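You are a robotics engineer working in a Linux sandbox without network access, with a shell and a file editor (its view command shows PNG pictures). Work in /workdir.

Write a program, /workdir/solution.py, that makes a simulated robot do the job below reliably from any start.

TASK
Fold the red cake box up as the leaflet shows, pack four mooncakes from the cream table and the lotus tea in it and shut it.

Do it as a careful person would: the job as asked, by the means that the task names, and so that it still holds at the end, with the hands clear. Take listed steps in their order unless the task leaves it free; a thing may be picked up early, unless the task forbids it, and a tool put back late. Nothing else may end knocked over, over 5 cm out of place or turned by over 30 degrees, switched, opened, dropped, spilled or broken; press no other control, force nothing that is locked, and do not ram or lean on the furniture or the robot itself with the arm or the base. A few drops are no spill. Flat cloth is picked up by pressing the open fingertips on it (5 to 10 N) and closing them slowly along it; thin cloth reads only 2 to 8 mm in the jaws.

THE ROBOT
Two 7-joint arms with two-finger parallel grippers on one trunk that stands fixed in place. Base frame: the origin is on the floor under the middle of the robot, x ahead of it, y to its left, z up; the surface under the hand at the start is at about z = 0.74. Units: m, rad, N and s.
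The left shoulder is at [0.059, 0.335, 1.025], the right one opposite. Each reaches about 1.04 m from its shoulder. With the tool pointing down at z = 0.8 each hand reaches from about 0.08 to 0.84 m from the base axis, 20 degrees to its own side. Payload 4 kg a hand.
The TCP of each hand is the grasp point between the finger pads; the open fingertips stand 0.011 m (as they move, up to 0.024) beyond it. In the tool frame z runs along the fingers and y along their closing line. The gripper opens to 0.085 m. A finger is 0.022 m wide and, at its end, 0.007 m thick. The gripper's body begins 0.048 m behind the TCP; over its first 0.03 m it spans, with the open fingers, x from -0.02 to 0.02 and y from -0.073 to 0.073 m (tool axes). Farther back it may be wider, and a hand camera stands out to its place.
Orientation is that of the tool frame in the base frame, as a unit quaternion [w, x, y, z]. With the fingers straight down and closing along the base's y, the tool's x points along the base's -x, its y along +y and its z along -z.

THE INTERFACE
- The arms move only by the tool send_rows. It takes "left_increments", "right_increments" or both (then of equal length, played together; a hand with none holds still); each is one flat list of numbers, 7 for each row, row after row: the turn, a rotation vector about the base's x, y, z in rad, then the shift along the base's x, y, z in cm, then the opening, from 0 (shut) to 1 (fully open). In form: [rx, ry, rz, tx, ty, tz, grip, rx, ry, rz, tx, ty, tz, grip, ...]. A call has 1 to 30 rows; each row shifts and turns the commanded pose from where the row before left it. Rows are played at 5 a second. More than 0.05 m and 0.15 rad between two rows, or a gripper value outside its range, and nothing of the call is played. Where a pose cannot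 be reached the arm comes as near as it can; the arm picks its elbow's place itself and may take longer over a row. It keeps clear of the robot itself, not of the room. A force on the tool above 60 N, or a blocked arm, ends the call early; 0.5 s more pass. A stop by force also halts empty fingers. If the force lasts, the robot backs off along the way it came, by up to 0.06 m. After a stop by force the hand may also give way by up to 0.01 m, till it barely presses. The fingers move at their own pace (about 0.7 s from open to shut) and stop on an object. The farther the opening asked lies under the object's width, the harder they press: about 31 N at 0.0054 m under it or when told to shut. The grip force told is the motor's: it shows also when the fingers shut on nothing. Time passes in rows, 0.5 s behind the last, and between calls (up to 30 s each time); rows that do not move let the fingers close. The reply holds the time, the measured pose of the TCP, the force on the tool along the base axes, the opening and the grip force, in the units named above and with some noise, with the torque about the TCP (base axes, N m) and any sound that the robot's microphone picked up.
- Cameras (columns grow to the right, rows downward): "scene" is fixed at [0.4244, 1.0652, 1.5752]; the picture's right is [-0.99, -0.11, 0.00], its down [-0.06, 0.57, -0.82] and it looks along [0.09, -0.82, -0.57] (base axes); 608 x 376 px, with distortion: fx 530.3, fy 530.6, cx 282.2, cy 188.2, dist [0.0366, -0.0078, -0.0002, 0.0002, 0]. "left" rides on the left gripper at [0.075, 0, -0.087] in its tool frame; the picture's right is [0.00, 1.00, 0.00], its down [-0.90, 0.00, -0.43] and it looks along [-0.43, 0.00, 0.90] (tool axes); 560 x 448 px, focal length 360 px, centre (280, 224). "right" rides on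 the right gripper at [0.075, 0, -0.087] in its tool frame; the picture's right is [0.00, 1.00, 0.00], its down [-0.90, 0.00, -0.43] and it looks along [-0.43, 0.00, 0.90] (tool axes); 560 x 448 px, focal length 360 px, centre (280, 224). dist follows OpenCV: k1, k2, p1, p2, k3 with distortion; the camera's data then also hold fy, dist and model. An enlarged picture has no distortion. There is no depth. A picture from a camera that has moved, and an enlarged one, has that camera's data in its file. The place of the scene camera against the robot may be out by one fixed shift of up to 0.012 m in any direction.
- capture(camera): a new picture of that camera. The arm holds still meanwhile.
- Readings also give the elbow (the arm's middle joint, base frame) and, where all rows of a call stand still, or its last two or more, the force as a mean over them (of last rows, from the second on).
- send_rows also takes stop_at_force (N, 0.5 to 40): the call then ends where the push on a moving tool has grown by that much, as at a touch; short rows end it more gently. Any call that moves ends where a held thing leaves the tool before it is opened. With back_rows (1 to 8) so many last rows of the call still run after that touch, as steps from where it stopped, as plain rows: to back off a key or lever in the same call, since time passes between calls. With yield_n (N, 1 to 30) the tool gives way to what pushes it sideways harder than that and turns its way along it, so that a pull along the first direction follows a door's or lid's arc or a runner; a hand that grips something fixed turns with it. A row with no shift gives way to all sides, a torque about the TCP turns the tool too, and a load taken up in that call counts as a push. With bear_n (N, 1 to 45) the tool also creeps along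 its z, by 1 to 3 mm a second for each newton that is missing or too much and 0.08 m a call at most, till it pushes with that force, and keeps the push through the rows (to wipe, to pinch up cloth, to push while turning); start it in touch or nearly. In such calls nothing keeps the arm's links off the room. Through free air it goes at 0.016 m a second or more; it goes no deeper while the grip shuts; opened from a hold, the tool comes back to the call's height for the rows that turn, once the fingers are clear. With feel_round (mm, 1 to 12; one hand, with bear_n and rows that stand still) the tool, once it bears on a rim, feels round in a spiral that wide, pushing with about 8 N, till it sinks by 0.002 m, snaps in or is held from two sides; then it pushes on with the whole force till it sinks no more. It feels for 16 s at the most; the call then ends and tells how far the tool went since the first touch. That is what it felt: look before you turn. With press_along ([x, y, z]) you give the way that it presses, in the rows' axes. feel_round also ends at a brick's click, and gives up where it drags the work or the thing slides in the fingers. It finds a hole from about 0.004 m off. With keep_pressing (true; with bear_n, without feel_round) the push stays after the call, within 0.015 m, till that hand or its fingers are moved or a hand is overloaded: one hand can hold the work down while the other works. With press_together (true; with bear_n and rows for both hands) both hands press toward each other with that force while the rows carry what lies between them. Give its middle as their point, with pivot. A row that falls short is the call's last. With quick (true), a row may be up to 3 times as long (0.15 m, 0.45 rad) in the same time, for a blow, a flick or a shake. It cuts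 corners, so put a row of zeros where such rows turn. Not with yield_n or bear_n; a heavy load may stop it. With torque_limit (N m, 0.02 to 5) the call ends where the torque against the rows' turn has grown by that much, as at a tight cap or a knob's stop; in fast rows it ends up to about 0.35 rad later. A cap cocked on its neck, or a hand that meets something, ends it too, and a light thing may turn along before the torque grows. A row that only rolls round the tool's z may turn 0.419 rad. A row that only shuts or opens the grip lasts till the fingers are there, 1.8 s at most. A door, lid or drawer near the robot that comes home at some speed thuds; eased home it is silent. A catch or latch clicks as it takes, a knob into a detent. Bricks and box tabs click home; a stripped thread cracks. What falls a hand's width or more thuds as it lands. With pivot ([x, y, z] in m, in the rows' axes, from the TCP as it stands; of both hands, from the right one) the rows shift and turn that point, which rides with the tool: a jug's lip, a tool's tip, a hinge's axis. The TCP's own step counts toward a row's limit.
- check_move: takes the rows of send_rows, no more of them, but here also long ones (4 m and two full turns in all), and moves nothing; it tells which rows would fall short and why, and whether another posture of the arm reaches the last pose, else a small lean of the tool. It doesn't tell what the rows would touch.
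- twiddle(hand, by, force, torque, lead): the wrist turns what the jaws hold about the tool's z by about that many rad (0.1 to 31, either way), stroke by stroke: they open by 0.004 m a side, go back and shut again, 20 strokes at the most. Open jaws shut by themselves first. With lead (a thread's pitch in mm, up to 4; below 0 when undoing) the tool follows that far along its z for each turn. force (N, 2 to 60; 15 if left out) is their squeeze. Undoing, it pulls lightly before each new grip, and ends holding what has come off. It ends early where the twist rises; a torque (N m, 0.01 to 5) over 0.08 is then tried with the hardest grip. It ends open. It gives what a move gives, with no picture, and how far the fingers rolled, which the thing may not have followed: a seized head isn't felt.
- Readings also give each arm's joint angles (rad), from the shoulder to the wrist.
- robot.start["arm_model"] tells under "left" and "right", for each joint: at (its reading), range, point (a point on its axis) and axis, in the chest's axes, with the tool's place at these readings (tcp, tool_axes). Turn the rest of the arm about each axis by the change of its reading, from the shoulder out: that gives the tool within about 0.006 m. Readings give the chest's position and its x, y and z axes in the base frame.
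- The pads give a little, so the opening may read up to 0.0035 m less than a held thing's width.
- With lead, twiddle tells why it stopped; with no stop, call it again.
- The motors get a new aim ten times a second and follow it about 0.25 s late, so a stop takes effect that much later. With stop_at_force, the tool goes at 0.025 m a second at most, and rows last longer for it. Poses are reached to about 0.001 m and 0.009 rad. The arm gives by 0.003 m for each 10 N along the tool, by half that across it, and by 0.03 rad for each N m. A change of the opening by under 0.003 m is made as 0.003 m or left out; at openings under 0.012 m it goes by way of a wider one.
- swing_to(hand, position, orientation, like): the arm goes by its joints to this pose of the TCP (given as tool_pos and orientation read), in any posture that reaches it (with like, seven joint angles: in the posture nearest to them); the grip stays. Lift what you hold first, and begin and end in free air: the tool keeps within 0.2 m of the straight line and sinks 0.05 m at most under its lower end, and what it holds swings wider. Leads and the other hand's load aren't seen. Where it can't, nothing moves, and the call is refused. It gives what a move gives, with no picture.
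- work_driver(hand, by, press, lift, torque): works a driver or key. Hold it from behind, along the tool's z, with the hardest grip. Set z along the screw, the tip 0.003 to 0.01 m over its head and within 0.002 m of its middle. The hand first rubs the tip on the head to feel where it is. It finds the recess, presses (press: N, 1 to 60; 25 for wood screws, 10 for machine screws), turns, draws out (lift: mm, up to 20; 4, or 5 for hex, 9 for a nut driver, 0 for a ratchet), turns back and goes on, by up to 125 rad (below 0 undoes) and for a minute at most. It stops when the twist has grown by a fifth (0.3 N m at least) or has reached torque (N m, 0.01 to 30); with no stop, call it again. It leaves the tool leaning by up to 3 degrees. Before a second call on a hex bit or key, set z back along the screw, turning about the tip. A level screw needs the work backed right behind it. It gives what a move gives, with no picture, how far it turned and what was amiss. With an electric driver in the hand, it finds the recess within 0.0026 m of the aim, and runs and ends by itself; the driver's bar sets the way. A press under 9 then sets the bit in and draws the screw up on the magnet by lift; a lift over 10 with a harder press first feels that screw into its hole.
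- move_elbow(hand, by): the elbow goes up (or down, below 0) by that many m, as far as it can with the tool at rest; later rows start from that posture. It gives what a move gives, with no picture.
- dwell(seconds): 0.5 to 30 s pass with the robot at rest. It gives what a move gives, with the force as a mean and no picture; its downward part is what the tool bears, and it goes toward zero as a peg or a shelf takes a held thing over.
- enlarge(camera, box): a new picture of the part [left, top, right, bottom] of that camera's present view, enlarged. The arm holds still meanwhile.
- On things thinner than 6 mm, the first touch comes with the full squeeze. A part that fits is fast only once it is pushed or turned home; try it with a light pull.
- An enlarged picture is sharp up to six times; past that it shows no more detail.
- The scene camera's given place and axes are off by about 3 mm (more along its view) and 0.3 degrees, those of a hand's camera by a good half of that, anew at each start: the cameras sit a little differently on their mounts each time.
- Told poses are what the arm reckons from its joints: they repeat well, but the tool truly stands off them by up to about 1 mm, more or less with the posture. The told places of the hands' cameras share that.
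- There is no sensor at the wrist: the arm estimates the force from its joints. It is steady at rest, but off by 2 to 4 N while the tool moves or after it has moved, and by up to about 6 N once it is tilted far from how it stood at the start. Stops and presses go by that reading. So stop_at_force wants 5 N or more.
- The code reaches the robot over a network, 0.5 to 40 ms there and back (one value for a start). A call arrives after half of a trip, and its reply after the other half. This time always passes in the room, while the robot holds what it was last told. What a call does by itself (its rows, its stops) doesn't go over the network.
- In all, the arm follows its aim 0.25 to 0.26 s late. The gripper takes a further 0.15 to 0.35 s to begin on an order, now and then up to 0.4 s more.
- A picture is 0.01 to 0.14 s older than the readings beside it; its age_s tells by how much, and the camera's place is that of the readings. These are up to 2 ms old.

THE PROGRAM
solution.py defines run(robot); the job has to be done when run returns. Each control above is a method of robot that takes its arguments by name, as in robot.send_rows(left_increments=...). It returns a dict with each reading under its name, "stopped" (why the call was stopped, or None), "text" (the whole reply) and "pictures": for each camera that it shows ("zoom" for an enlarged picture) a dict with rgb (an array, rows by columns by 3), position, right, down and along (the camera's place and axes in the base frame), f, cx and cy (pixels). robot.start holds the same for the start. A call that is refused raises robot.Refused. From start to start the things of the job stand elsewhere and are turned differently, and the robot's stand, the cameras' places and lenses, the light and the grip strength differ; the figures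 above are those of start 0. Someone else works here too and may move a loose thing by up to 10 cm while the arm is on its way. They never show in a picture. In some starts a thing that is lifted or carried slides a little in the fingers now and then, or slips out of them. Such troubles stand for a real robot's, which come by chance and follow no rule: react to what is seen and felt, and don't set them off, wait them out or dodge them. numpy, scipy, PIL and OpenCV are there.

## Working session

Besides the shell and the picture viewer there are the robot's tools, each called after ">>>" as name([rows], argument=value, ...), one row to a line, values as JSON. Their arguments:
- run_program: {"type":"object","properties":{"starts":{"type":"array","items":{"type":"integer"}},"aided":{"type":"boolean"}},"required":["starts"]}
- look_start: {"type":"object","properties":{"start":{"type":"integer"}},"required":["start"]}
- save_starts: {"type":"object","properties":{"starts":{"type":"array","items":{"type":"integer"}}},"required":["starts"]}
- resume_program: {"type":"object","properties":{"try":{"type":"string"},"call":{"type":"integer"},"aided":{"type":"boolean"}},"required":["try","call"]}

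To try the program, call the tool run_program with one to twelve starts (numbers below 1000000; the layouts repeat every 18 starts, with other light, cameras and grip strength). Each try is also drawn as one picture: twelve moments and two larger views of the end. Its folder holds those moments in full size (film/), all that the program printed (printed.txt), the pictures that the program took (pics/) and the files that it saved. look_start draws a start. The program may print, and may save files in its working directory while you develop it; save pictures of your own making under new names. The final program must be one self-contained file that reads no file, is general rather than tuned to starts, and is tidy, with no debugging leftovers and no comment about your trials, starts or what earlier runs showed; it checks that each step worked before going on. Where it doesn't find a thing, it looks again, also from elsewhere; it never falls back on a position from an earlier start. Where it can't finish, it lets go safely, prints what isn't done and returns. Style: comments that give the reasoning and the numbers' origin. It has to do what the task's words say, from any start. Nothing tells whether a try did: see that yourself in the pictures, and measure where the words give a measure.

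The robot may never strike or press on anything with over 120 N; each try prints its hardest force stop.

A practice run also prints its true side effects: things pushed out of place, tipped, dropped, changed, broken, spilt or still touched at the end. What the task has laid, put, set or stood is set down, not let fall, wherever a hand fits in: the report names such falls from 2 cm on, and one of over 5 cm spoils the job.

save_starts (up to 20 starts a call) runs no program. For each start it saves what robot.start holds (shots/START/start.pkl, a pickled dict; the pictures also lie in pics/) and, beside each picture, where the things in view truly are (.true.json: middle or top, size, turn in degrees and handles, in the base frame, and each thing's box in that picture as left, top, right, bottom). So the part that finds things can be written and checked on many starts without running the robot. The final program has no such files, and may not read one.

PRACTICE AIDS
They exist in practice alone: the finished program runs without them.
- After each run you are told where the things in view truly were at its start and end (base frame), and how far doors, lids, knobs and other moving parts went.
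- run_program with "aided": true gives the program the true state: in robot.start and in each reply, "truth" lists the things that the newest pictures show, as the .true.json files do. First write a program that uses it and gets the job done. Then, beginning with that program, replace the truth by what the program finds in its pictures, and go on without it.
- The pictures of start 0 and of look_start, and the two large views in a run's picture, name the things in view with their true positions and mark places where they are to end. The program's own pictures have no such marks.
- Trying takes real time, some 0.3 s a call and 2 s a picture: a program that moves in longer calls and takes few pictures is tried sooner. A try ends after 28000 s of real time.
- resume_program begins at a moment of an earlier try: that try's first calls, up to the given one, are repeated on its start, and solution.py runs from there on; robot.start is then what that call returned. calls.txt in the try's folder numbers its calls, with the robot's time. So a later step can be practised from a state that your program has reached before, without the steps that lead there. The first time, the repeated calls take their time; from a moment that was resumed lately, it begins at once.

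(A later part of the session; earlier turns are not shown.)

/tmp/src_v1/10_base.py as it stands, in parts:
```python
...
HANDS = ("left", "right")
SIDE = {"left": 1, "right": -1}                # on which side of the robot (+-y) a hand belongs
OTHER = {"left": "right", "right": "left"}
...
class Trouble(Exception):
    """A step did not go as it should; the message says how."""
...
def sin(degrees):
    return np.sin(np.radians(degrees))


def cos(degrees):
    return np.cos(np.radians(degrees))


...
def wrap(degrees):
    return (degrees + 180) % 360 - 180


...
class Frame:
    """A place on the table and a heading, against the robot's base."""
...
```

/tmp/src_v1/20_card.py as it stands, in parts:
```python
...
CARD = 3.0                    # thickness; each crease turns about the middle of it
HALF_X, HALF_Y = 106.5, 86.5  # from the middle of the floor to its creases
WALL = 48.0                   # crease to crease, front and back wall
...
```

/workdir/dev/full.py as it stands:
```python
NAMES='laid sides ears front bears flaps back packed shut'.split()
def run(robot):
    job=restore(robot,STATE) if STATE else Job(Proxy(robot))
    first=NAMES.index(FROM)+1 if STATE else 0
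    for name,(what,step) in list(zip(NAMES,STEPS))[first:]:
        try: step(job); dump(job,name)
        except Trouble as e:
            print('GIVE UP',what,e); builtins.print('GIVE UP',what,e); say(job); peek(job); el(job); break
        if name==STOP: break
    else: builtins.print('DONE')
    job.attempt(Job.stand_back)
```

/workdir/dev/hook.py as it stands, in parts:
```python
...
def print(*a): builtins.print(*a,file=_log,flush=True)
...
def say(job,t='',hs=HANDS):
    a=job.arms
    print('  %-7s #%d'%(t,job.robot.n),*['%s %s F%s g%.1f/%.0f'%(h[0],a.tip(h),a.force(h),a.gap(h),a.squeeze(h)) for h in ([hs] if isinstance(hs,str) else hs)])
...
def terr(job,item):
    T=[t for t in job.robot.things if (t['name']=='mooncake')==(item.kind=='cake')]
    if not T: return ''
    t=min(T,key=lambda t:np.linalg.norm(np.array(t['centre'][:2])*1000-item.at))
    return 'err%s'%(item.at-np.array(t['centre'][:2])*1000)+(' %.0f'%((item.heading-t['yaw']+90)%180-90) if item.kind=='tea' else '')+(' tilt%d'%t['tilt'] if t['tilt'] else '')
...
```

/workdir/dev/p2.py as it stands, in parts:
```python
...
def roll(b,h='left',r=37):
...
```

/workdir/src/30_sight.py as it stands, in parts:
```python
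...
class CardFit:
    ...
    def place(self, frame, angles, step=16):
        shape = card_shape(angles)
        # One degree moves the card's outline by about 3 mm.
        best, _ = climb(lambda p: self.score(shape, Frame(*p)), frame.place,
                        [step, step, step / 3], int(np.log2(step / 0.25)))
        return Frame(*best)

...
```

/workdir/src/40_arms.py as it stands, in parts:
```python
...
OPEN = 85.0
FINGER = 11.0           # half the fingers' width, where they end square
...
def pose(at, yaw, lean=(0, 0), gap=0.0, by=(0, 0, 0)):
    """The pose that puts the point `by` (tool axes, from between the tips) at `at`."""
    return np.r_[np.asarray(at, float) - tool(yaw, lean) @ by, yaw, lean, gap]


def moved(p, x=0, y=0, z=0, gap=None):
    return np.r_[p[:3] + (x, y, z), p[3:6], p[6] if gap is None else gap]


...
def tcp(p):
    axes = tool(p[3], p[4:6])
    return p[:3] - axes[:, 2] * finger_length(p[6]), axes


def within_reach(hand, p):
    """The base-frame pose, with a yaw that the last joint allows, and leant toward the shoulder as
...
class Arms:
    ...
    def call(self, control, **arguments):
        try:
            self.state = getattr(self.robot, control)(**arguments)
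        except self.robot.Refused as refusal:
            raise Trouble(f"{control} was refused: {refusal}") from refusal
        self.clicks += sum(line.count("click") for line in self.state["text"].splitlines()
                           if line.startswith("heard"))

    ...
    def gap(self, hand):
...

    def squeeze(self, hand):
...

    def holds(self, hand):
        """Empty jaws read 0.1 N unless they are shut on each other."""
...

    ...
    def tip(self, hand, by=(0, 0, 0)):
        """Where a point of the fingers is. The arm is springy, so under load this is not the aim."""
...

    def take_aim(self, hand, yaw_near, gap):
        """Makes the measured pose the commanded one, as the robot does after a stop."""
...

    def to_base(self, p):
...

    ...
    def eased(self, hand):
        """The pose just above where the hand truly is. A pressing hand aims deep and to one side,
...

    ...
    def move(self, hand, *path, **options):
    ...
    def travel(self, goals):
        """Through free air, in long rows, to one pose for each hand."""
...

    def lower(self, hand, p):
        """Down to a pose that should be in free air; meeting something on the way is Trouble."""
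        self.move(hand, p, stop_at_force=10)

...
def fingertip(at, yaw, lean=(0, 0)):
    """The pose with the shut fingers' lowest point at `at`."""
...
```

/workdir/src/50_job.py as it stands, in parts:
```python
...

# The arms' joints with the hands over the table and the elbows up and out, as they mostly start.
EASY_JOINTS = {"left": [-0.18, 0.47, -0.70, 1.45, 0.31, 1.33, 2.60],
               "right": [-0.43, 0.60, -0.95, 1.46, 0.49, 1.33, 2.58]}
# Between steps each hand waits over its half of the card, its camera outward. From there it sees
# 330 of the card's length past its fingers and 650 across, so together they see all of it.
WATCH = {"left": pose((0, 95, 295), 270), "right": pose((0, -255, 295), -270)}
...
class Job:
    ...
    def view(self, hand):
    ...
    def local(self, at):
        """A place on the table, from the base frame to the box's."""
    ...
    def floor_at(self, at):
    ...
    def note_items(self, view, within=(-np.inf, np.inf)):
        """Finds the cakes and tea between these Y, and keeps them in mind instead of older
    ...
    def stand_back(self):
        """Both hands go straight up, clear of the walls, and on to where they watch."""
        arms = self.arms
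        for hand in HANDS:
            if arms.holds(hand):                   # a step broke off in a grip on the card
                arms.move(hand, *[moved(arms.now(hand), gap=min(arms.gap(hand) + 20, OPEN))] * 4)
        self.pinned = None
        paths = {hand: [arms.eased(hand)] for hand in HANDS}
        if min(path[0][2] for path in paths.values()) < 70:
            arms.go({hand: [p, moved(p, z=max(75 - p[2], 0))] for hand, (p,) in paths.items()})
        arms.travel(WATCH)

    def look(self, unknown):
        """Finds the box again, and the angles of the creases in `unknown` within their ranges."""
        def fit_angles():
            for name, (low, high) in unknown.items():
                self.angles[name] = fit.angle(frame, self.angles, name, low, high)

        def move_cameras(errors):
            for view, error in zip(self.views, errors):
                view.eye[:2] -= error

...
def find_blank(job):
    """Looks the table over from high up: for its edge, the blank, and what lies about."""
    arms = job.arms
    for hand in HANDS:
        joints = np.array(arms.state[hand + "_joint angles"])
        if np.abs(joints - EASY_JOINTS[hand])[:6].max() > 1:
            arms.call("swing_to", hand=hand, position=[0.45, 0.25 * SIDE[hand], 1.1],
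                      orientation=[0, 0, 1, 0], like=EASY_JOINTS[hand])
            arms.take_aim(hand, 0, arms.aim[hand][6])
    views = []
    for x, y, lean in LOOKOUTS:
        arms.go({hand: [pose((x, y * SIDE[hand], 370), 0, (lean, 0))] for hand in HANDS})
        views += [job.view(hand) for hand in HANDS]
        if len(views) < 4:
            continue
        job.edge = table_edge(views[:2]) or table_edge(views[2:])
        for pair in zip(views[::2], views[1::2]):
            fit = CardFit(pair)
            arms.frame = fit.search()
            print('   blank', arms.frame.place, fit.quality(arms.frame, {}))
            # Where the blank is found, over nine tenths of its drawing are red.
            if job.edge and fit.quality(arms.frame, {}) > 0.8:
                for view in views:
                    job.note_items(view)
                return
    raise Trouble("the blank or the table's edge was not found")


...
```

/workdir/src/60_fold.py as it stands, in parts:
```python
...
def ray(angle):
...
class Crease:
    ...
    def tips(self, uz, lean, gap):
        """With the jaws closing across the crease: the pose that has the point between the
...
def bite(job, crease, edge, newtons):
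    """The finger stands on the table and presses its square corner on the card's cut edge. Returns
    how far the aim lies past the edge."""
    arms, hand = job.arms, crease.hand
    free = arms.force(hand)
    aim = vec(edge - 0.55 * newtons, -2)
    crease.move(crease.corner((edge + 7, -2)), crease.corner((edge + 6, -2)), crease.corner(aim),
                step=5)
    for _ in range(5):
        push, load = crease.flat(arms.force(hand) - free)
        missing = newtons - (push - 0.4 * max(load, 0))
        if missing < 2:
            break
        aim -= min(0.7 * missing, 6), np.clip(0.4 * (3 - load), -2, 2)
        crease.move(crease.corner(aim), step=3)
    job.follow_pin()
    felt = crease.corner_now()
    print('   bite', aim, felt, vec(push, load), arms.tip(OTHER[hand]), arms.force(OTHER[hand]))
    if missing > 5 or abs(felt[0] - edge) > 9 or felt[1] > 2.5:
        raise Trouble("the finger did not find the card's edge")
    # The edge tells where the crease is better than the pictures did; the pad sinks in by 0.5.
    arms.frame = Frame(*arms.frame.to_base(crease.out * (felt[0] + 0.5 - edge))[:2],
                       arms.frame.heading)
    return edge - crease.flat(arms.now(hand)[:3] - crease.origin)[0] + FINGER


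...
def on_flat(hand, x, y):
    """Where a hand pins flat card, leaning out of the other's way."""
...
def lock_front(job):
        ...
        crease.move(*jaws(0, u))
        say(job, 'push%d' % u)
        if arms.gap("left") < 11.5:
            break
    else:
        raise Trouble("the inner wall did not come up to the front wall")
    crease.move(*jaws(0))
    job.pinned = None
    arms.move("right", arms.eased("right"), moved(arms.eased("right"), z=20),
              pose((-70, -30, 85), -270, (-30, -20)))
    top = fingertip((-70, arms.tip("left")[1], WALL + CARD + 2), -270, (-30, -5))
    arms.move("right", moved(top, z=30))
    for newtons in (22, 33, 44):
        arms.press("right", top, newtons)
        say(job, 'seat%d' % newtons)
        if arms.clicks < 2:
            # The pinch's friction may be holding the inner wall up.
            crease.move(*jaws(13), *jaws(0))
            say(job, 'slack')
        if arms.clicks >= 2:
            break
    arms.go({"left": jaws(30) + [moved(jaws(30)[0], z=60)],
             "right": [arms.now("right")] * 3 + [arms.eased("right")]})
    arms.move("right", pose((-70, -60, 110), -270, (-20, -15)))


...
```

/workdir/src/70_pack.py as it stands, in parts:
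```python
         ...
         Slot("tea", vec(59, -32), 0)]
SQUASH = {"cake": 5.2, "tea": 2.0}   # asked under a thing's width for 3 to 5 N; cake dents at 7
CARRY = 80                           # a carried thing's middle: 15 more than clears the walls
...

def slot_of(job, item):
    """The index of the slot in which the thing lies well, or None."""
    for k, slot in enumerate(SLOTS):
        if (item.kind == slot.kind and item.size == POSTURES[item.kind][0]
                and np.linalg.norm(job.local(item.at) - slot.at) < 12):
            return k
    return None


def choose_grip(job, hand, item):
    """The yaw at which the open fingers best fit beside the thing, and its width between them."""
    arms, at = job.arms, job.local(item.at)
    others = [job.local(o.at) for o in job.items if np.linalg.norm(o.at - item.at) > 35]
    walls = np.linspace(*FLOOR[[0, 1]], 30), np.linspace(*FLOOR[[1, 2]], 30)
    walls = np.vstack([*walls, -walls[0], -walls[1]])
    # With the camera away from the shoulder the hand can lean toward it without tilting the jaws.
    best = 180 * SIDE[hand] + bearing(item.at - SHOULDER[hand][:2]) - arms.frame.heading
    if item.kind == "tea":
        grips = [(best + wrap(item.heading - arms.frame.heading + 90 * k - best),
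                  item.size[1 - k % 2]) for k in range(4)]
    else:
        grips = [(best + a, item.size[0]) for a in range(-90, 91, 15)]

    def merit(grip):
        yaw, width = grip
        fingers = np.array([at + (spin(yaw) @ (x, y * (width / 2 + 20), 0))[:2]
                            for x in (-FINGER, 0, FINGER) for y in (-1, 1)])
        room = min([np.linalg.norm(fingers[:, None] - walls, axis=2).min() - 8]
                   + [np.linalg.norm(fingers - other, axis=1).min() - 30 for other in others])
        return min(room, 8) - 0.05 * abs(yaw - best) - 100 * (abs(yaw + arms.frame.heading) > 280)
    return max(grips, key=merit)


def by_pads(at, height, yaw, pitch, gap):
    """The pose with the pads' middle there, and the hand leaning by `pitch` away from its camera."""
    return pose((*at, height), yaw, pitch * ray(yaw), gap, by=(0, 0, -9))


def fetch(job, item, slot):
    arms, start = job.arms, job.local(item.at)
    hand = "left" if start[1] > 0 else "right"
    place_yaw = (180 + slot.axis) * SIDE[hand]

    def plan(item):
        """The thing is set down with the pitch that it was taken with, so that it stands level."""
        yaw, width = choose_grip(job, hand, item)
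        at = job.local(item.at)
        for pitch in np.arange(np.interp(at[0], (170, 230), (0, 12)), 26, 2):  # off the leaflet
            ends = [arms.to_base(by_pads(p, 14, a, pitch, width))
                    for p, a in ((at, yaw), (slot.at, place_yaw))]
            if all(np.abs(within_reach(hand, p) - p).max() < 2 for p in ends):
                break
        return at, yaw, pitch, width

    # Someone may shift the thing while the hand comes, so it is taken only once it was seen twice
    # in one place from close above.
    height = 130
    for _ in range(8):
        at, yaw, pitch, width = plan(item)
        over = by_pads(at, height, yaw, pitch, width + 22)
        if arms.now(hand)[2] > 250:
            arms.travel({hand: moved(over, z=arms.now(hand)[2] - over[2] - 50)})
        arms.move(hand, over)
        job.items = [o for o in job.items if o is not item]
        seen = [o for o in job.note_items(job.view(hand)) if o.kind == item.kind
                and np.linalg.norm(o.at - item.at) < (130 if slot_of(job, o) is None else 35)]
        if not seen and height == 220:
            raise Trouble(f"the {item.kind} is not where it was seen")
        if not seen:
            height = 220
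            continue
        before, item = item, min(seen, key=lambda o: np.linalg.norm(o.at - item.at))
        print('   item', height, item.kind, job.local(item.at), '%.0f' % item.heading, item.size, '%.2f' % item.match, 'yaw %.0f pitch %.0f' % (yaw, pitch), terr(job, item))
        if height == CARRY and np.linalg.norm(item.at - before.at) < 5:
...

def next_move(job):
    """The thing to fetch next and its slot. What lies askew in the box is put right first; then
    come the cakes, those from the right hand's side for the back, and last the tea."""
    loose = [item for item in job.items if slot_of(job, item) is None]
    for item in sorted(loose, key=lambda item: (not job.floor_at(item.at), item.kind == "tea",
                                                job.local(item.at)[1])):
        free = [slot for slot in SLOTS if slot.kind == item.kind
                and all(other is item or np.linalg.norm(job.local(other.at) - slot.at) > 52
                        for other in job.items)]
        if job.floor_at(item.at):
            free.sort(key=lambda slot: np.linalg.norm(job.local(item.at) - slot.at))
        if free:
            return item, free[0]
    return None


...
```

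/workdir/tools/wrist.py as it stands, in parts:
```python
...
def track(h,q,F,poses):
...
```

```bash
cd /workdir; python3 - <<'E'
def sub(p,a,b):
    s=open(p).read(); assert s.count(a)==1,(p,a); open(p,'w').write(s.replace(a,b))
p='src/60_fold.py'
sub(p,"or felt[1] > 2.5:","or felt[1] > 6:")
sub(p,'''    arms.move("right", arms.eased("right"), moved(arms.eased("right"), z=20),
              pose((-70, -30, 85), -270, (-30, -20)))
    top = fingertip((-70, arms.tip("left")[1], WALL + CARD + 2), -270, (-30, -5))
    arms.move("right", moved(top, z=30))
''','''    # The right hand turns its narrow side to the left one, and does so well away from it.
    aside = pose((-70, -90, 110), 0, (0, -10))
    arms.move("right", arms.eased("right"), moved(arms.eased("right"), z=20),
              pose(aside[:3], -270, (0, -10)))
    arms.travel({"right": aside})
    top = fingertip((-70, arms.tip("left")[1], WALL + CARD + 1), 0, (-16, -5))
    arms.move("right", moved(top, y=-110, z=50), moved(top, z=30))
''')
sub(p,'''    arms.move("right", pose((-70, -60, 110), -270, (-20, -15)))
''','''    arms.move("right", moved(top, z=40), moved(top, y=-110, z=50), aside)
''')
p='src/50_job.py'
sub(p,'''        arms.travel(WATCH)

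''','''        arms.travel(WATCH)
        for hand in HANDS:
            # A wrist that has passed through its straight position is bent the other way now, and
            # would meet its joints' ends in the next step.
            joints = np.degrees(arms.state[hand + "_joint angles"])
            if joints[5] < 0:
                print('   FLIPPED', hand, joints)
                joints[4:] = wrap(joints[4] + 180), -joints[5], wrap(joints[6] + 180)
                arms.change_posture(hand, WATCH[hand], joints)

''')
sub(p,'''        joints = np.array(arms.state[hand + "_joint angles"])
        if np.abs(joints - EASY_JOINTS[hand])[:6].max() > 1:
            arms.call("swing_to", hand=hand, position=[0.45, 0.25 * SIDE[hand], 1.1],
                      orientation=[0, 0, 1, 0], like=EASY_JOINTS[hand])
            arms.take_aim(hand, 0, arms.aim[hand][6])
''','''        if np.abs(np.degrees(arms.state[hand + "_joint angles"]) - EASY_JOINTS)[:6].max() > 60:
            print('   POSTURE', hand)
            arms.change_posture(hand, pose((450, 250 * SIDE[hand], 345), 0, gap=OPEN), EASY_JOINTS)
''')
sub(p,'''# The arms' joints with the hands over the table and the elbows up and out, as they mostly start.
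EASY_JOINTS = {"left": [-0.18, 0.47, -0.70, 1.45, 0.31, 1.33, 2.60],
               "right": [-0.43, 0.60, -0.95, 1.46, 0.49, 1.33, 2.58]}
''','''# Either arm's joints with the hand over the table and the elbow up and out; the arms are mirrored.
EASY_JOINTS = (-17, 31, -47, 83, 23, 76, 148)
''')
p='src/40_arms.py'
sub(p,'''    def lower(self, hand, p):
''','''    def change_posture(self, hand, p, joints):
        """Swings the arm to the pose, in the posture nearest to these joint angles."""
        p = self.to_base(p)
        point, axes = tcp(p)
        self.call("swing_to", hand=hand, position=(point / 1000).tolist(),
                  orientation=np.roll(Rotation.from_matrix(axes).as_quat(), 1).tolist(),
                  like=np.radians(np.clip(joints, -170, 170)).tolist())
        self.take_aim(hand, p[3], self.aim[hand][6])

    def lower(self, hand, p):
''')
p='src/70_pack.py'
s=open(p).read()
a=s.index('SQUASH = {'); b=s.index('def slot_of')
s=s[:a]+'''# A cake sits in a stiff gold cup, 52 across and 5 high. Jaws that meet the cup take it for a rigid
# thing and close with 20 N, so the fingertips stay 5 above it, on the cake's own 48.
CAKE_WIDTH = 48.0
TIP_HEIGHT = 10.0
SQUASH = 2.2                  # asked under a thing's width: 3.5 N on a cake, which dents from 7
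CARRY = 64                    # a carried thing's foot, 13 over the walls
LANE = 170                    # X at which a hand passes between the lid and the leaflet


'''+s[b:]
s=s.replace("grips = [(best + a, item.size[0]) for a","grips = [(best + a, CAKE_WIDTH) for a")
a=s.index('def by_pads'); b=s.index('def next_move')
s=s[:a]+'''def by_pads(at, height, yaw, pitch, gap):
    """The pose with the pads over `at`, their lowest corners at this height, and the hand leaning
    by `pitch` away from its camera. They touch a thing about 8 behind the tips."""
    return pose((*at, height + 8 * cos(pitch) + FINGER * sin(pitch)), yaw, pitch * ray(yaw), gap,
                by=(0, 0, -8))


def plan_grip(job, hand, item, slot):
    """Place, yaw, pitch and width of the grip. The thing is set down with the pitch that it was
    taken with, so that it stands level, so that pitch has to reach both places."""
    yaw, width = choose_grip(job, hand, item)
    at = job.local(item.at)
    for pitch in np.arange(np.interp(at[0], (170, 230), (0, 12)), 26, 2):      # off the leaflet
        ends = [job.arms.to_base(by_pads(p, TIP_HEIGHT, a, pitch, width))
                for p, a in ((at, yaw), (slot.at, (180 + slot.axis) * SIDE[hand]))]
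        if all(np.abs(within_reach(hand, p) - p).max() < 2 for p in ends):
            break
    return at, yaw, pitch, width


def close_in(job, hand, item, slot):
    """Brings the open jaws just over the thing, and returns it as seen from there. Someone may
    shift it while the hand comes, so it has to be seen twice in one place."""
    arms, height = job.arms, 120
    for _ in range(8):
        at, yaw, pitch, width = plan_grip(job, hand, item, slot)
        over = by_pads(at, height, yaw, pitch, width + 26)
        now = arms.now(hand)
        if now[2] > 250:
            # The other hand makes room, for the arms could meet over the box.
            arms.travel({hand: moved(over, z=now[2] - over[2] - 50),
                         OTHER[hand]: moved(WATCH[OTHER[hand]], y=-130 * SIDE[hand])})
        elif np.linalg.norm(now[:2] - over[:2]) > 15:
            arms.move(hand, *[moved(p, z=max(CARRY - p[2], 0)) for p in (now, over)])
        arms.move(hand, over)
        job.items = [o for o in job.items if o is not item]
        seen = [o for o in job.note_items(job.view(hand)) if o.kind == item.kind
                and np.linalg.norm(o.at - item.at) < (130 if slot_of(job, o) is None else 35)]
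        if not seen and height == 210:
            break
        if not seen:
            height = 210
            continue
        before, item = item, min(seen, key=lambda o: np.linalg.norm(o.at - item.at))
        print('   item %.0f' % height, item.kind, job.local(item.at), '%.0f' % item.heading, item.size, '%.2f' % item.match, 'yaw %.0f pitch %.0f' % (yaw, pitch), terr(job, item))
        if height < CARRY and np.linalg.norm(item.at - before.at) < 6:
            return item
        height = job.floor_at(item.at) + item.size[2] + 8
    raise Trouble(f"the {item.kind} is not where it was seen")


def fetch(job, item, slot):
    arms = job.arms
    hand = "left" if job.local(item.at)[1] > 0 else "right"
    item = close_in(job, hand, item, slot)
    at, yaw, pitch, width = plan_grip(job, hand, item, slot)
    place_yaw = (180 + slot.axis) * SIDE[hand]
    low = by_pads(at, job.floor_at(item.at) + TIP_HEIGHT, yaw, pitch, width + 26)
    arms.move(hand, moved(low, z=item.size[2] - 2))
    arms.move(hand, low, stop_at_force=6)
    job.items = [o for o in job.items if o is not item]
    # The jaws can't make steps under 3, so they open again before a tighter try.
    for grip in width - SQUASH - np.arange(3):
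        arms.move(hand, *[moved(low, gap=width + 8)] * 3, *[moved(low, gap=grip)] * 4)
        print('   grip %.1f %.1f %.1f' % (grip, arms.gap(hand), arms.squeeze(hand)))
        if arms.squeeze(hand) > 2.2:
            break
    else:
        raise Trouble(f"the jaws missed the {item.kind}")

    def aloft(at, yaw, pitch):
        return by_pads(at, CARRY + TIP_HEIGHT, yaw, pitch, grip)

    def set_down(down):
        arms.move(hand, moved(down, z=10), moved(down, z=3), down, step=18, carrying=True)
        say(job, 'down', hand)
        down = moved(down, gap=width + 8)
        arms.move(hand, down, down, down, moved(down, z=70), step=25)

    way = [aloft(at, yaw, pitch)]
    if at[1] < -HALF_Y - 30:                       # round the raised lid
        way += [aloft((LANE, min(at[1], -340) if at[0] < LANE - 20 else at[1]), place_yaw, 0),
                aloft((LANE, -90), place_yaw, 0), aloft((LANE - 30, slot.at[1]), place_yaw, pitch)]
    elif at[1] > HALF_Y + 40:
        way += [aloft((slot.at[0], HALF_Y + 40), place_yaw, pitch)]
    try:
        arms.move(hand, *way, aloft(slot.at, place_yaw, pitch), step=25, carrying=True)
    except Trouble:
        say(job, 'broke', hand)
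        if arms.holds(hand):                       # the way is barred, so the thing goes back
            last = np.argmin([np.linalg.norm(p[:2] - arms.now(hand)[:2]) for p in way])
            arms.move(hand, *way[last::-1], step=25, carrying=True)
            set_down(moved(low, gap=grip))
        raise
    say(job, 'carried', hand)
    set_down(by_pads(slot.at, CARD + TIP_HEIGHT, place_yaw, pitch, grip))


'''+s[b:]
open(p,'w').write(s)
E
python3 tools/build.py dev/full.py; cat > /tmp/w.py <<'E'
import sys; sys.path.insert(0,'/workdir/tools'); from wrist import *
for x,y in ((500,40),(500,130),(590,60)):
    F=Frame(x,y,0); aside=pose((-70,-90,110),0,(0,-10)); top=fingertip((-70,84,52),0,(-16,-5))
    track('right',[-19,37,-69,75,34,90,-137],F,[WATCH['right'],on_flat('right',0,-55),pose(aside[:3],-270,(0,-10)),aside,moved(top,y=-110,z=50),moved(top,z=30),moved(top,z=-20),aside,WATCH['right']]); print()
E
python3 /tmp/w.py | cut -c44-
```

```text
 [ -24.   36.  -71.   78.   34.   89. -134.] [ 276. -436. 1370.]
 [  -9.   63.  -56.   99.   50.   33. -153.] [ 425. -399. 1222.]
 [  -7.   44.  -61.  103.   41.   51. -159.] [ 348. -372. 1329.]
   79. -104.  103.   77.   91.   84.] [ 463. -414. 1113.]
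 73. -95. 105.  89.  91.  70.] [ 459. -309. 1156.]
 76. -90.  88.  92.  91.  72.] [ 446. -204. 1136.]
 80. -87.  90.  97.  87.  70.] [ 453. -201. 1106.]
   78. -104.  103.   76.   90.   84.] [ 462. -415. 1117.]
 [ -21.   32.  -63.   78.   28.   87. -129.] [ 261. -418. 1384.]

 [  -9.   38.  -67.   71.   35.   91. -142.] [ 312. -377. 1358.]
 [   2.   65.  -56.   90.   51.   35. -159.] [ 439. -322. 1207.]
 [   7.   49.  -59.   93.   42.   55. -166.] [ 371. -299. 1307.]
 77. -99.  92.  78.  89.  83.] [ 469. -326. 1126.]
 72. -90.  90.  89.  90.  73.] [ 445. -224. 1160.]
 76. -86.  69.  92.  89.  79.] [ 410. -123. 1133.]
 80. -83.  71.  95.  86.  77.] [ 417. -122. 1105.]
 77. -99.  92.  77.  88.  83.] [ 468. -326. 1127.]
 [  -7.   36.  -61.   71.   31.   89. -139.] [ 299. -367. 1370.]

 [ -11.   46.  -64.   56.   41.   98. -129.] [ 350. -393. 1323.]
 [  -7.   71.  -61.   78.   48.   46. -142.] [ 453. -384. 1165.]
 [  -3.   54.  -61.   85.   43.   61. -152.] [ 394. -358. 1279.]
   79. -100.   85.   78.   91.  100.] [ 467. -391. 1113.]
 74. -92.  89.  91.  89.  86.] [ 463. -308. 1145.]
 77. -88.  71.  93.  88.  89.] [ 447. -199. 1125.]
 81. -86.  73.  97.  84.  87.] [ 454. -199. 1096.]
   79. -100.   85.   78.   91.  100.] [ 467. -391. 1114.]
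 [ -10.   45.  -63.   56.   39.   97. -128.] [ 348. -391. 1326.]
```

```bash
cd /workdir; sed -i 's/gap=width + 8)/gap=width + 7)/' src/70_pack.py; python3 tools/build.py dev/full.py
```

```text
(no output)
```

>>> run_program(starts=[1,2,3,5,6,10,11,12,14,15,16,17], aided=true)

```text
start 1: the program ran to its end; ended at 608 s after 328 calls; force stops 0; side effects: none; picture: runs/070_start1/film.png
truly, at the start (base frame, m): red cake box middle [0.528, 0.014, 0.741], turned 149.0 degrees; mooncake middle [0.499, 0.341, 0.753], turned -63.0 degrees; red cake box inside top [0.528, 0.013, 0.743], turned 149.0 degrees; mooncake middle [0.562, -0.398, 0.753], turned -17.0 degrees; mooncake middle [0.403, 0.312, 0.753], turned -74.0 degrees; mooncake middle [0.728, -0.348, 0.753], turned 50.0 degrees; lotus tea middle [0.668, -0.224, 0.754], turned 149.0 degrees; red cake box left lid wing middle [0.52, -0.236, 0.741], turned to 0.0 degrees (shut 90.0, open 0.0); red cake box lid middle [0.418, -0.171, 0.741], turned to 0.0 degrees (shut 90.0, open 0.0); red cake box right front ear middle [0.474, 0.178, 0.741], turned to -0.0 degrees (shut 90.0, open 0.0); red cake box left back ear middle [0.584, -0.147, 0.741], turned to 0.0 degrees (shut 90.0, open 0.0); red cake box lid flap middle [0.366, -0.258, 0.741], turned to 0.0 degrees (shut 90.0, open 0.0); red cake box wall top middle [0.599, 0.133, 0.741], turned to -0.0 degrees (shut 90.0, open 0.0); red cake box inner wall middle [0.613, 0.156, 0.741], turned to -0.0 degrees (shut 90.0, open 0.0); red cake box front wall middle [0.585, 0.11, 0.741], turned to -0.0 degrees (shut 90.0, open 0.0); red cake box back wall middle [0.472, -0.081, 0.741], turned to -0.0 degrees (shut 90.0, open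 0.0)
truly, at the end (base frame, m): red cake box middle [0.515, 0.081, 0.741], turned 177.0 degrees; red cake box wall top middle [0.519, 0.165, 0.79], turned to 81.7 degrees (shut 90.0, open 0.0); red cake box lid middle [0.514, 0.076, 0.788], turned to 92.3 degrees (shut 90.0, open 0.0); red cake box inner wall middle [0.519, 0.161, 0.767], turned to 97.4 degrees (shut 90.0, open 0.0); red cake box front wall middle [0.519, 0.168, 0.766], turned to 89.5 degrees (shut 90.0, open 0.0); red cake box right lid wing middle [0.413, 0.084, 0.769], turned to 89.8 degrees (shut 90.0, open 0.0); red cake box left side middle [0.621, 0.076, 0.766], turned to 89.3 degrees (shut 90.0, open 0.0); red cake box right side middle [0.408, 0.087, 0.766], turned to 89.3 degrees (shut 90.0, open 0.0); red cake box back wall middle [0.51, -0.005, 0.766], turned to 89.0 degrees (shut 90.0, open 0.0); box leaflet middle [0.854, 0.065, 0.873], turned -79.0 degrees
truly, parts that move: red cake box left lid wing turns from 90 (shut) to 0 (open) degrees: 0 at the start, 0 to 160.9 on the way, 94.1 at the end; red cake box lid turns from 90 (shut) to 0 (open) degrees: 0 at the start, -11.8 to 92.3 on the way, 92.3 at the end; red cake box right front ear turns from 90 (shut) to 0 (open) degrees: -0 at the start, -17.4 to 152.2 on the way, 89.6 at the end; red cake box left back ear turns from 90 (shut) to 0 (open) degrees: 0 at the start, -20.8 to 156.5 on the way, 89.5 at the end; red cake box lid flap turns from 90 (shut) to 0 (open) degrees: 0 at the start, 0 to 118.1 on the way, 87.7 at the end; red cake box wall top turns from 90 (shut) to 0 (open) degrees: -0 at the start, -0.1 to 81.8 on the way, 81.7 at the end; red cake box inner wall turns from 90 (shut) to 0 (open) degrees: -0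 at the start, -0 to 118.5 on the way, 97.4 at the end; red cake box front wall turns from 90 (shut) to 0 (open) degrees: -0 at the start, -0 to 94.9 on the way, 89.5 at the end
DONE

start 2: the program ran to its end; ended at 636 s after 342 calls; force stops 0; side effects: none; picture: runs/070_start2/film.png
truly, at the start (base frame, m): red cake box middle [0.515, 0.061, 0.741], turned 158.0 degrees; mooncake middle [0.475, -0.367, 0.753], turned -21.0 degrees; red cake box inside top [0.515, 0.059, 0.743], turned 158.0 degrees; mooncake middle [0.594, -0.32, 0.753], turned -9.0 degrees; mooncake middle [0.529, 0.374, 0.753], turned -43.0 degrees; mooncake middle [0.381, 0.288, 0.753], turned -111.0 degrees; lotus tea middle [0.763, -0.411, 0.754], turned 40.0 degrees; red cake box left lid wing middle [0.543, -0.188, 0.741], turned to 0.0 degrees (shut 90.0, open 0.0); red cake box right side middle [0.394, 0.111, 0.741], turned to 0.0 degrees (shut 90.0, open 0.0); red cake box lid flap middle [0.394, -0.232, 0.741], turned to 0.0 degrees (shut 90.0, open 0.0); red cake box right front ear middle [0.437, 0.215, 0.741], turned to -0.0 degrees (shut 90.0, open 0.0); red cake box lid middle [0.433, -0.139, 0.741], turned to 0.0 degrees (shut 90.0, open 0.0); red cake box front wall middle [0.557, 0.164, 0.741], turned to -0.0 degrees (shut 90.0, open 0.0); red cake box wall top middle [0.568, 0.189, 0.741], turned to -0.0 degrees (shut 90.0, open 0.0); red cake box right back ear middle [0.353, 0.009, 0.741], turned to 0.0 degrees (shut 90.0, open 0.0); red cake box inner wall middle [0.578, 0.214, 0.741], turned to -0.0 degrees (shut 90.0, open 0.0)
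truly, at the end (base frame, m): red cake box middle [0.515, 0.063, 0.741], turned 178.0 degrees; red cake box wall top middle [0.518, 0.147, 0.79], turned to 82.6 degrees (shut 90.0, open 0.0); red cake box lid middle [0.514, 0.058, 0.788], turned to 91.1 degrees (shut 90.0, open 0.0); red cake box inner wall middle [0.517, 0.143, 0.767], turned to 96.5 degrees (shut 90.0, open 0.0); red cake box front wall middle [0.518, 0.15, 0.766], turned to 89.4 degrees (shut 90.0, open 0.0); red cake box right lid wing middle [0.412, 0.065, 0.769], turned to 89.7 degrees (shut 90.0, open 0.0); red cake box right side middle [0.408, 0.067, 0.766], turned to 89.3 degrees (shut 90.0, open 0.0); red cake box left side middle [0.621, 0.06, 0.766], turned to 89.2 degrees (shut 90.0, open 0.0); red cake box back wall middle [0.511, -0.023, 0.766], turned to 89.9 degrees (shut 90.0, open 0.0); box leaflet middle [0.813, -0.029, 0.873], turned -92.0 degrees
truly, parts that move: red cake box left lid wing turns from 90 (shut) to 0 (open) degrees: 0 at the start, 0 to 158 on the way, 92.2 at the end; red cake box right side turns from 90 (shut) to 0 (open) degrees: 0 at the start, 0 to 142.5 on the way, 89.3 at the end; red cake box lid flap turns from 90 (shut) to 0 (open) degrees: 0 at the start, 0 to 121.6 on the way, 89.1 at the end; red cake box right front ear turns from 90 (shut) to 0 (open) degrees: -0 at the start, -17.8 to 150.9 on the way, 89.6 at the end; red cake box lid turns from 90 (shut) to 0 (open) degrees: 0 at the start, -6.6 to 91.1 on the way, 91.1 at the end; red cake box front wall turns from 90 (shut) to 0 (open) degrees: -0 at the start, -0 to 92.8 on the way, 89.4 at the end; red cake box wall top turns from 90 (shut) to 0 (open) degrees: -0 at the start, -0.3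 to 97.5 on the way, 82.6 at the end; red cake box right back ear turns from 90 (shut) to 0 (open) degrees: 0 at the start, -17.8 to 156.3 on the way, 90.2 at the end
DONE

start 3: the program ran to its end; ended at 642 s after 352 calls; force stops 0; side effects: none; picture: runs/070_start3/film.png
truly, at the start (base frame, m): red cake box middle [0.489, 0.015, 0.741], turned -159.0 degrees; mooncake middle [0.617, -0.411, 0.753], turned -147.0 degrees; red cake box inside top [0.49, 0.014, 0.743], turned -159.0 degrees; mooncake middle [0.58, 0.302, 0.753], turned -53.0 degrees; mooncake middle [0.46, 0.339, 0.753], turned -90.0 degrees; mooncake middle [0.477, -0.378, 0.753], turned -11.0 degrees; lotus tea middle [0.75, -0.257, 0.754], turned 103.0 degrees; red cake box right lid wing middle [0.453, -0.232, 0.741], turned to 0.0 degrees (shut 90.0, open 0.0); red cake box lid middle [0.565, -0.187, 0.741], turned to 0.0 degrees (shut 90.0, open 0.0); red cake box inner wall middle [0.431, 0.17, 0.741], turned to -0.0 degrees (shut 90.0, open 0.0); red cake box lid flap middle [0.6, -0.282, 0.741], turned to 0.0 degrees (shut 90.0, open 0.0); red cake box left front ear middle [0.572, 0.166, 0.741], turned to -0.0 degrees (shut 90.0, open 0.0); red cake box wall top middle [0.441, 0.145, 0.741], turned to -0.0 degrees (shut 90.0, open 0.0); red cake box right back ear middle [0.406, -0.134, 0.741], turned to 0.0 degrees (shut 90.0, open 0.0); red cake box back wall middle [0.528, -0.088, 0.741], turned to -0.0 degrees (shut 90.0, open 0.0); red cake box front wall middle [0.45, 0.119, 0.741], turned to -0.0 degrees (shut 90.0, open 0.0)
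truly, at the end (base frame, m): red cake box middle [0.51, 0.042, 0.741], turned -177.0 degrees; red cake box wall top middle [0.505, 0.126, 0.79], turned to 82.6 degrees (shut 90.0, open 0.0); red cake box lid middle [0.51, 0.037, 0.787], turned to 92.4 degrees (shut 90.0, open 0.0); red cake box inner wall middle [0.505, 0.122, 0.767], turned to 96.4 degrees (shut 90.0, open 0.0); red cake box front wall middle [0.505, 0.129, 0.766], turned to 89.4 degrees (shut 90.0, open 0.0); red cake box right lid wing middle [0.408, 0.033, 0.769], turned to 89.6 degrees (shut 90.0, open 0.0); red cake box right side middle [0.403, 0.036, 0.766], turned to 89.4 degrees (shut 90.0, open 0.0); red cake box left side middle [0.616, 0.049, 0.766], turned to 89.3 degrees (shut 90.0, open 0.0); red cake box back wall middle [0.515, -0.045, 0.766], turned to 89.2 degrees (shut 90.0, open 0.0); box leaflet middle [0.851, 0.062, 0.873], turned -83.0 degrees
truly, parts that move: red cake box right lid wing turns from 90 (shut) to 0 (open) degrees: 0 at the start, 0 to 159.7 on the way, 89.6 at the end; red cake box lid turns from 90 (shut) to 0 (open) degrees: 0 at the start, -8.7 to 92.4 on the way, 92.4 at the end; red cake box inner wall turns from 90 (shut) to 0 (open) degrees: -0 at the start, -0.1 to 112.5 on the way, 96.4 at the end; red cake box lid flap turns from 90 (shut) to 0 (open) degrees: 0 at the start, 0 to 115.6 on the way, 87.7 at the end; red cake box left front ear turns from 90 (shut) to 0 (open) degrees: -0 at the start, -25.1 to 154.2 on the way, 89.6 at the end; red cake box wall top turns from 90 (shut) to 0 (open) degrees: -0 at the start, -0.1 to 82.8 on the way, 82.6 at the end; red cake box right back ear turns from 90 (shut) to 0 (open) degrees: 0 at the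 start, -19 to 157.8 on the way, 91.9 at the end; red cake box back wall turns from 90 (shut) to 0 (open) degrees: -0 at the start, -0.2 to 90.6 on the way, 89.2 at the end
DONE

start 5: the program ran to its end; ended at 759 s after 433 calls; force stops 0; side effects: none; picture: runs/070_start5/film.png
truly, at the start (base frame, m): red cake box middle [0.583, 0.047, 0.741], turned 175.0 degrees; mooncake middle [0.509, -0.358, 0.753], turned -35.0 degrees; red cake box inside top [0.583, 0.045, 0.743], turned 175.0 degrees; mooncake middle [0.573, 0.379, 0.753], turned -97.0 degrees; mooncake middle [0.701, 0.313, 0.753], turned -80.0 degrees; mooncake middle [0.656, -0.351, 0.753], turned -80.0 degrees; lotus tea middle [0.747, -0.263, 0.754], turned 105.0 degrees; red cake box right front ear middle [0.462, 0.17, 0.741], turned to -0.0 degrees (shut 90.0, open 0.0); red cake box wall top middle [0.594, 0.184, 0.741], turned to -0.0 degrees (shut 90.0, open 0.0); red cake box front wall middle [0.592, 0.157, 0.741], turned to -0.0 degrees (shut 90.0, open 0.0); red cake box inner wall middle [0.597, 0.211, 0.741], turned to -0.0 degrees (shut 90.0, open 0.0); red cake box lid flap middle [0.556, -0.27, 0.741], turned to 0.0 degrees (shut 90.0, open 0.0); red cake box right side middle [0.453, 0.058, 0.741], turned to 0.0 degrees (shut 90.0, open 0.0); red cake box lid middle [0.565, -0.169, 0.741], turned to 0.0 degrees (shut 90.0, open 0.0); red cake box right lid wing middle [0.444, -0.162, 0.741], turned to 0.0 degrees (shut 90.0, open 0.0); red cake box left lid wing middle [0.685, -0.182, 0.741], turned to 0.0 degrees (shut 90.0, open 0.0)
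truly, at the end (base frame, m): red cake box middle [0.605, 0.071, 0.741], turned -180.0 degrees; red cake box wall top middle [0.605, 0.154, 0.79], turned to 82.6 degrees (shut 90.0, open 0.0); red cake box lid middle [0.605, 0.065, 0.788], turned to 91.3 degrees (shut 90.0, open 0.0); red cake box inner wall middle [0.605, 0.15, 0.767], turned to 96.5 degrees (shut 90.0, open 0.0); red cake box front wall middle [0.605, 0.157, 0.766], turned to 89.4 degrees (shut 90.0, open 0.0); red cake box right lid wing middle [0.503, 0.068, 0.769], turned to 90.2 degrees (shut 90.0, open 0.0); red cake box left side middle [0.712, 0.071, 0.766], turned to 89.3 degrees (shut 90.0, open 0.0); red cake box right side middle [0.499, 0.07, 0.766], turned to 89.3 degrees (shut 90.0, open 0.0); red cake box back wall middle [0.606, -0.016, 0.766], turned to 89.8 degrees (shut 90.0, open 0.0); box leaflet middle [0.956, 0.089, 0.873], turned -102.0 degrees
truly, parts that move: red cake box right front ear turns from 90 (shut) to 0 (open) degrees: -0 at the start, -19.1 to 150 on the way, 89.6 at the end; red cake box wall top turns from 90 (shut) to 0 (open) degrees: -0 at the start, -0.2 to 97.4 on the way, 82.6 at the end; red cake box front wall turns from 90 (shut) to 0 (open) degrees: -0 at the start, -0 to 92.5 on the way, 89.4 at the end; red cake box inner wall turns from 90 (shut) to 0 (open) degrees: -0 at the start, -0 to 109.9 on the way, 96.5 at the end; red cake box lid flap turns from 90 (shut) to 0 (open) degrees: 0 at the start, 0 to 120.3 on the way, 88.9 at the end; red cake box right side turns from 90 (shut) to 0 (open) degrees: 0 at the start, 0 to 143 on the way, 89.3 at the end; red cake box lid turns from 90 (shut) to 0 (open) degrees: 0 at the start, -8.7 to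 91.3 on the way, 91.3 at the end; red cake box right lid wing turns from 90 (shut) to 0 (open) degrees: 0 at the start, 0 to 156.8 on the way, 90.2 at the end
DONE

start 6: the program ran to its end; ended at 621 s after 339 calls; force stops 0; side effects: none; picture: runs/070_start6/film.png
truly, at the start (base frame, m): red cake box middle [0.602, 0.075, 0.741], turned 173.0 degrees; mooncake middle [0.511, -0.37, 0.753], turned -48.0 degrees; red cake box inside top [0.602, 0.074, 0.743], turned 173.0 degrees; mooncake middle [0.567, 0.366, 0.753], turned -28.0 degrees; mooncake middle [0.84, -0.42, 0.753], turned 141.0 degrees; mooncake middle [0.452, 0.356, 0.753], turned -72.0 degrees; lotus tea middle [0.77, -0.122, 0.754], turned -41.0 degrees; red cake box lid flap middle [0.562, -0.24, 0.741], turned to 0.0 degrees (shut 90.0, open 0.0); red cake box right front ear middle [0.487, 0.203, 0.741], turned to -0.0 degrees (shut 90.0, open 0.0); red cake box inner wall middle [0.623, 0.239, 0.741], turned to -0.0 degrees (shut 90.0, open 0.0); red cake box wall top middle [0.619, 0.212, 0.741], turned to -0.0 degrees (shut 90.0, open 0.0); red cake box front wall middle [0.616, 0.185, 0.741], turned to -0.0 degrees (shut 90.0, open 0.0); red cake box lid middle [0.574, -0.139, 0.741], turned to 0.0 degrees (shut 90.0, open 0.0); red cake box right lid wing middle [0.454, -0.127, 0.741], turned to 0.0 degrees (shut 90.0, open 0.0); red cake box right side middle [0.472, 0.092, 0.741], turned to 0.0 degrees (shut 90.0, open 0.0); red cake box left lid wing middle [0.694, -0.158, 0.741], turned to 0.0 degrees (shut 90.0, open 0.0)
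truly, at the end (base frame, m): red cake box middle [0.564, 0.048, 0.741], turned 179.0 degrees; red cake box wall top middle [0.565, 0.131, 0.79], turned to 82.5 degrees (shut 90.0, open 0.0); red cake box lid middle [0.564, 0.042, 0.788], turned to 92.2 degrees (shut 90.0, open 0.0); red cake box lid flap middle [0.565, 0.123, 0.767], turned to 87.8 degrees (shut 90.0, open 0.0); red cake box front wall middle [0.565, 0.134, 0.766], turned to 89.4 degrees (shut 90.0, open 0.0); red cake box right lid wing middle [0.461, 0.046, 0.769], turned to 89.1 degrees (shut 90.0, open 0.0); red cake box right side middle [0.457, 0.049, 0.766], turned to 89.3 degrees (shut 90.0, open 0.0); red cake box left side middle [0.671, 0.046, 0.766], turned to 89.3 degrees (shut 90.0, open 0.0); red cake box back wall middle [0.563, -0.039, 0.766], turned to 88.9 degrees (shut 90.0, open 0.0)
truly, parts that move: red cake box lid flap turns from 90 (shut) to 0 (open) degrees: 0 at the start, 0 to 119.5 on the way, 87.8 at the end; red cake box right front ear turns from 90 (shut) to 0 (open) degrees: -0 at the start, -18.4 to 150.3 on the way, 89.6 at the end; red cake box inner wall turns from 90 (shut) to 0 (open) degrees: -0 at the start, -0 to 107.9 on the way, 96.6 at the end; red cake box wall top turns from 90 (shut) to 0 (open) degrees: -0 at the start, -0.1 to 97.3 on the way, 82.5 at the end; red cake box front wall turns from 90 (shut) to 0 (open) degrees: -0 at the start, -0 to 93.2 on the way, 89.4 at the end; red cake box lid turns from 90 (shut) to 0 (open) degrees: 0 at the start, -5.1 to 92.2 on the way, 92.2 at the end; red cake box right lid wing turns from 90 (shut) to 0 (open) degrees: 0 at the start, 0 to 158.2 on the way, 89.1 at the end; red cake box right side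 turns from 90 (shut) to 0 (open) degrees: 0 at the start, 0 to 142.8 on the way, 89.3 at the end
DONE

start 10: the program ran to its end; ended at 865 s after 542 calls; force stops 0; side effects: mooncake broken; mooncake was dropped, not set down; mooncake was let fall 26 cm into its place; picture: runs/070_start10/film.png
truly, at the start (base frame, m): red cake box middle [0.572, 0.063, 0.741], turned -167.0 degrees; mooncake middle [0.693, 0.317, 0.753], turned -49.0 degrees; red cake box inside top [0.572, 0.061, 0.743], turned -167.0 degrees; mooncake middle [0.424, 0.387, 0.753], turned -90.0 degrees; mooncake middle [0.677, -0.285, 0.753], turned -114.0 degrees; mooncake middle [0.647, -0.401, 0.753], turned -69.0 degrees; lotus tea middle [0.849, -0.235, 0.754], turned 6.0 degrees; red cake box wall top middle [0.541, 0.198, 0.741], turned to -0.0 degrees (shut 90.0, open 0.0); red cake box inner wall middle [0.536, 0.224, 0.741], turned to -0.0 degrees (shut 90.0, open 0.0); red cake box front wall middle [0.547, 0.171, 0.741], turned to -0.0 degrees (shut 90.0, open 0.0); red cake box right front ear middle [0.42, 0.144, 0.741], turned to -0.0 degrees (shut 90.0, open 0.0); red cake box right lid wing middle [0.502, -0.178, 0.741], turned to 0.0 degrees (shut 90.0, open 0.0); red cake box left front ear middle [0.674, 0.201, 0.741], turned to -0.0 degrees (shut 90.0, open 0.0); red cake box right side middle [0.444, 0.034, 0.741], turned to 0.0 degrees (shut 90.0, open 0.0); red cake box right back ear middle [0.468, -0.073, 0.741], turned to 0.0 degrees (shut 90.0, open 0.0); red cake box left side middle [0.699, 0.091, 0.741], turned to 0.0 degrees (shut 90.0, open 0.0)
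truly, at the end (base frame, m): red cake box middle [0.563, 0.133, 0.741], turned -179.0 degrees; mooncake middle [0.64, -0.23, 0.753], turned -89.0 degrees; red cake box inside top [0.563, 0.131, 0.743], turned -179.0 degrees; mooncake middle [0.501, 0.099, 0.756], turned -116.0 degrees; mooncake middle [0.424, 0.387, 0.753], turned -90.0 degrees; lotus tea middle [0.849, -0.235, 0.754], turned 6.0 degrees; mooncake middle [0.693, 0.317, 0.753], turned -49.0 degrees; red cake box lid flap middle [0.569, -0.117, 0.89], turned to 64.9 degrees (shut 90.0, open 0.0); red cake box lid middle [0.568, -0.056, 0.821], turned to -1.8 degrees (shut 90.0, open 0.0); red cake box right lid wing middle [0.465, -0.05, 0.838], turned to 89.0 degrees (shut 90.0, open 0.0); red cake box left lid wing middle [0.668, -0.045, 0.838], turned to 92.7 degrees (shut 90.0, open 0.0); red cake box wall top middle [0.56, 0.216, 0.79], turned to 82.2 degrees (shut 90.0, open 0.0); red cake box inner wall middle [0.561, 0.212, 0.767], turned to 96.9 degrees (shut 90.0, open 0.0); red cake box front wall middle [0.56, 0.219, 0.766], turned to 89.4 degrees (shut 90.0, open 0.0); red cake box right side middle [0.456, 0.13, 0.766], turned to 88.8 degrees (shut 90.0, open 0.0); red cake box left side middle [0.67, 0.135, 0.766], turned to 88.8 degrees (shut 90.0, open 0.0)
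truly, parts that move: red cake box wall top turns from 90 (shut) to 0 (open) degrees: -0 at the start, -0.2 to 96.5 on the way, 82.2 at the end; red cake box inner wall turns from 90 (shut) to 0 (open) degrees: -0 at the start, -0.2 to 109.2 on the way, 96.9 at the end; red cake box front wall turns from 90 (shut) to 0 (open) degrees: -0 at the start, -0 to 94 on the way, 89.4 at the end; red cake box right front ear turns from 90 (shut) to 0 (open) degrees: -0 at the start, -18.3 to 150.5 on the way, 89.6 at the end; red cake box right lid wing turns from 90 (shut) to 0 (open) degrees: 0 at the start, 0 to 160.4 on the way, 89 at the end; red cake box left front ear turns from 90 (shut) to 0 (open) degrees: -0 at the start, -18 to 148.9 on the way, 89.6 at the end; red cake box right side turns from 90 (shut) to 0 (open) degrees: 0 at the start, 0 to 142.7 on the way, 88.8 at the end; red cake box right back ear turns from 90 (shut) to 0 (open) degrees: 0 at the start, -18.3 to 157.5 on the way, 91.4 at the end
GIVE UP packing not all of the cakes and the tea lie in the box

start 11: the program ran to its end; ended at 625 s after 349 calls; force stops 0; side effects: none; picture: runs/070_start11/film.png
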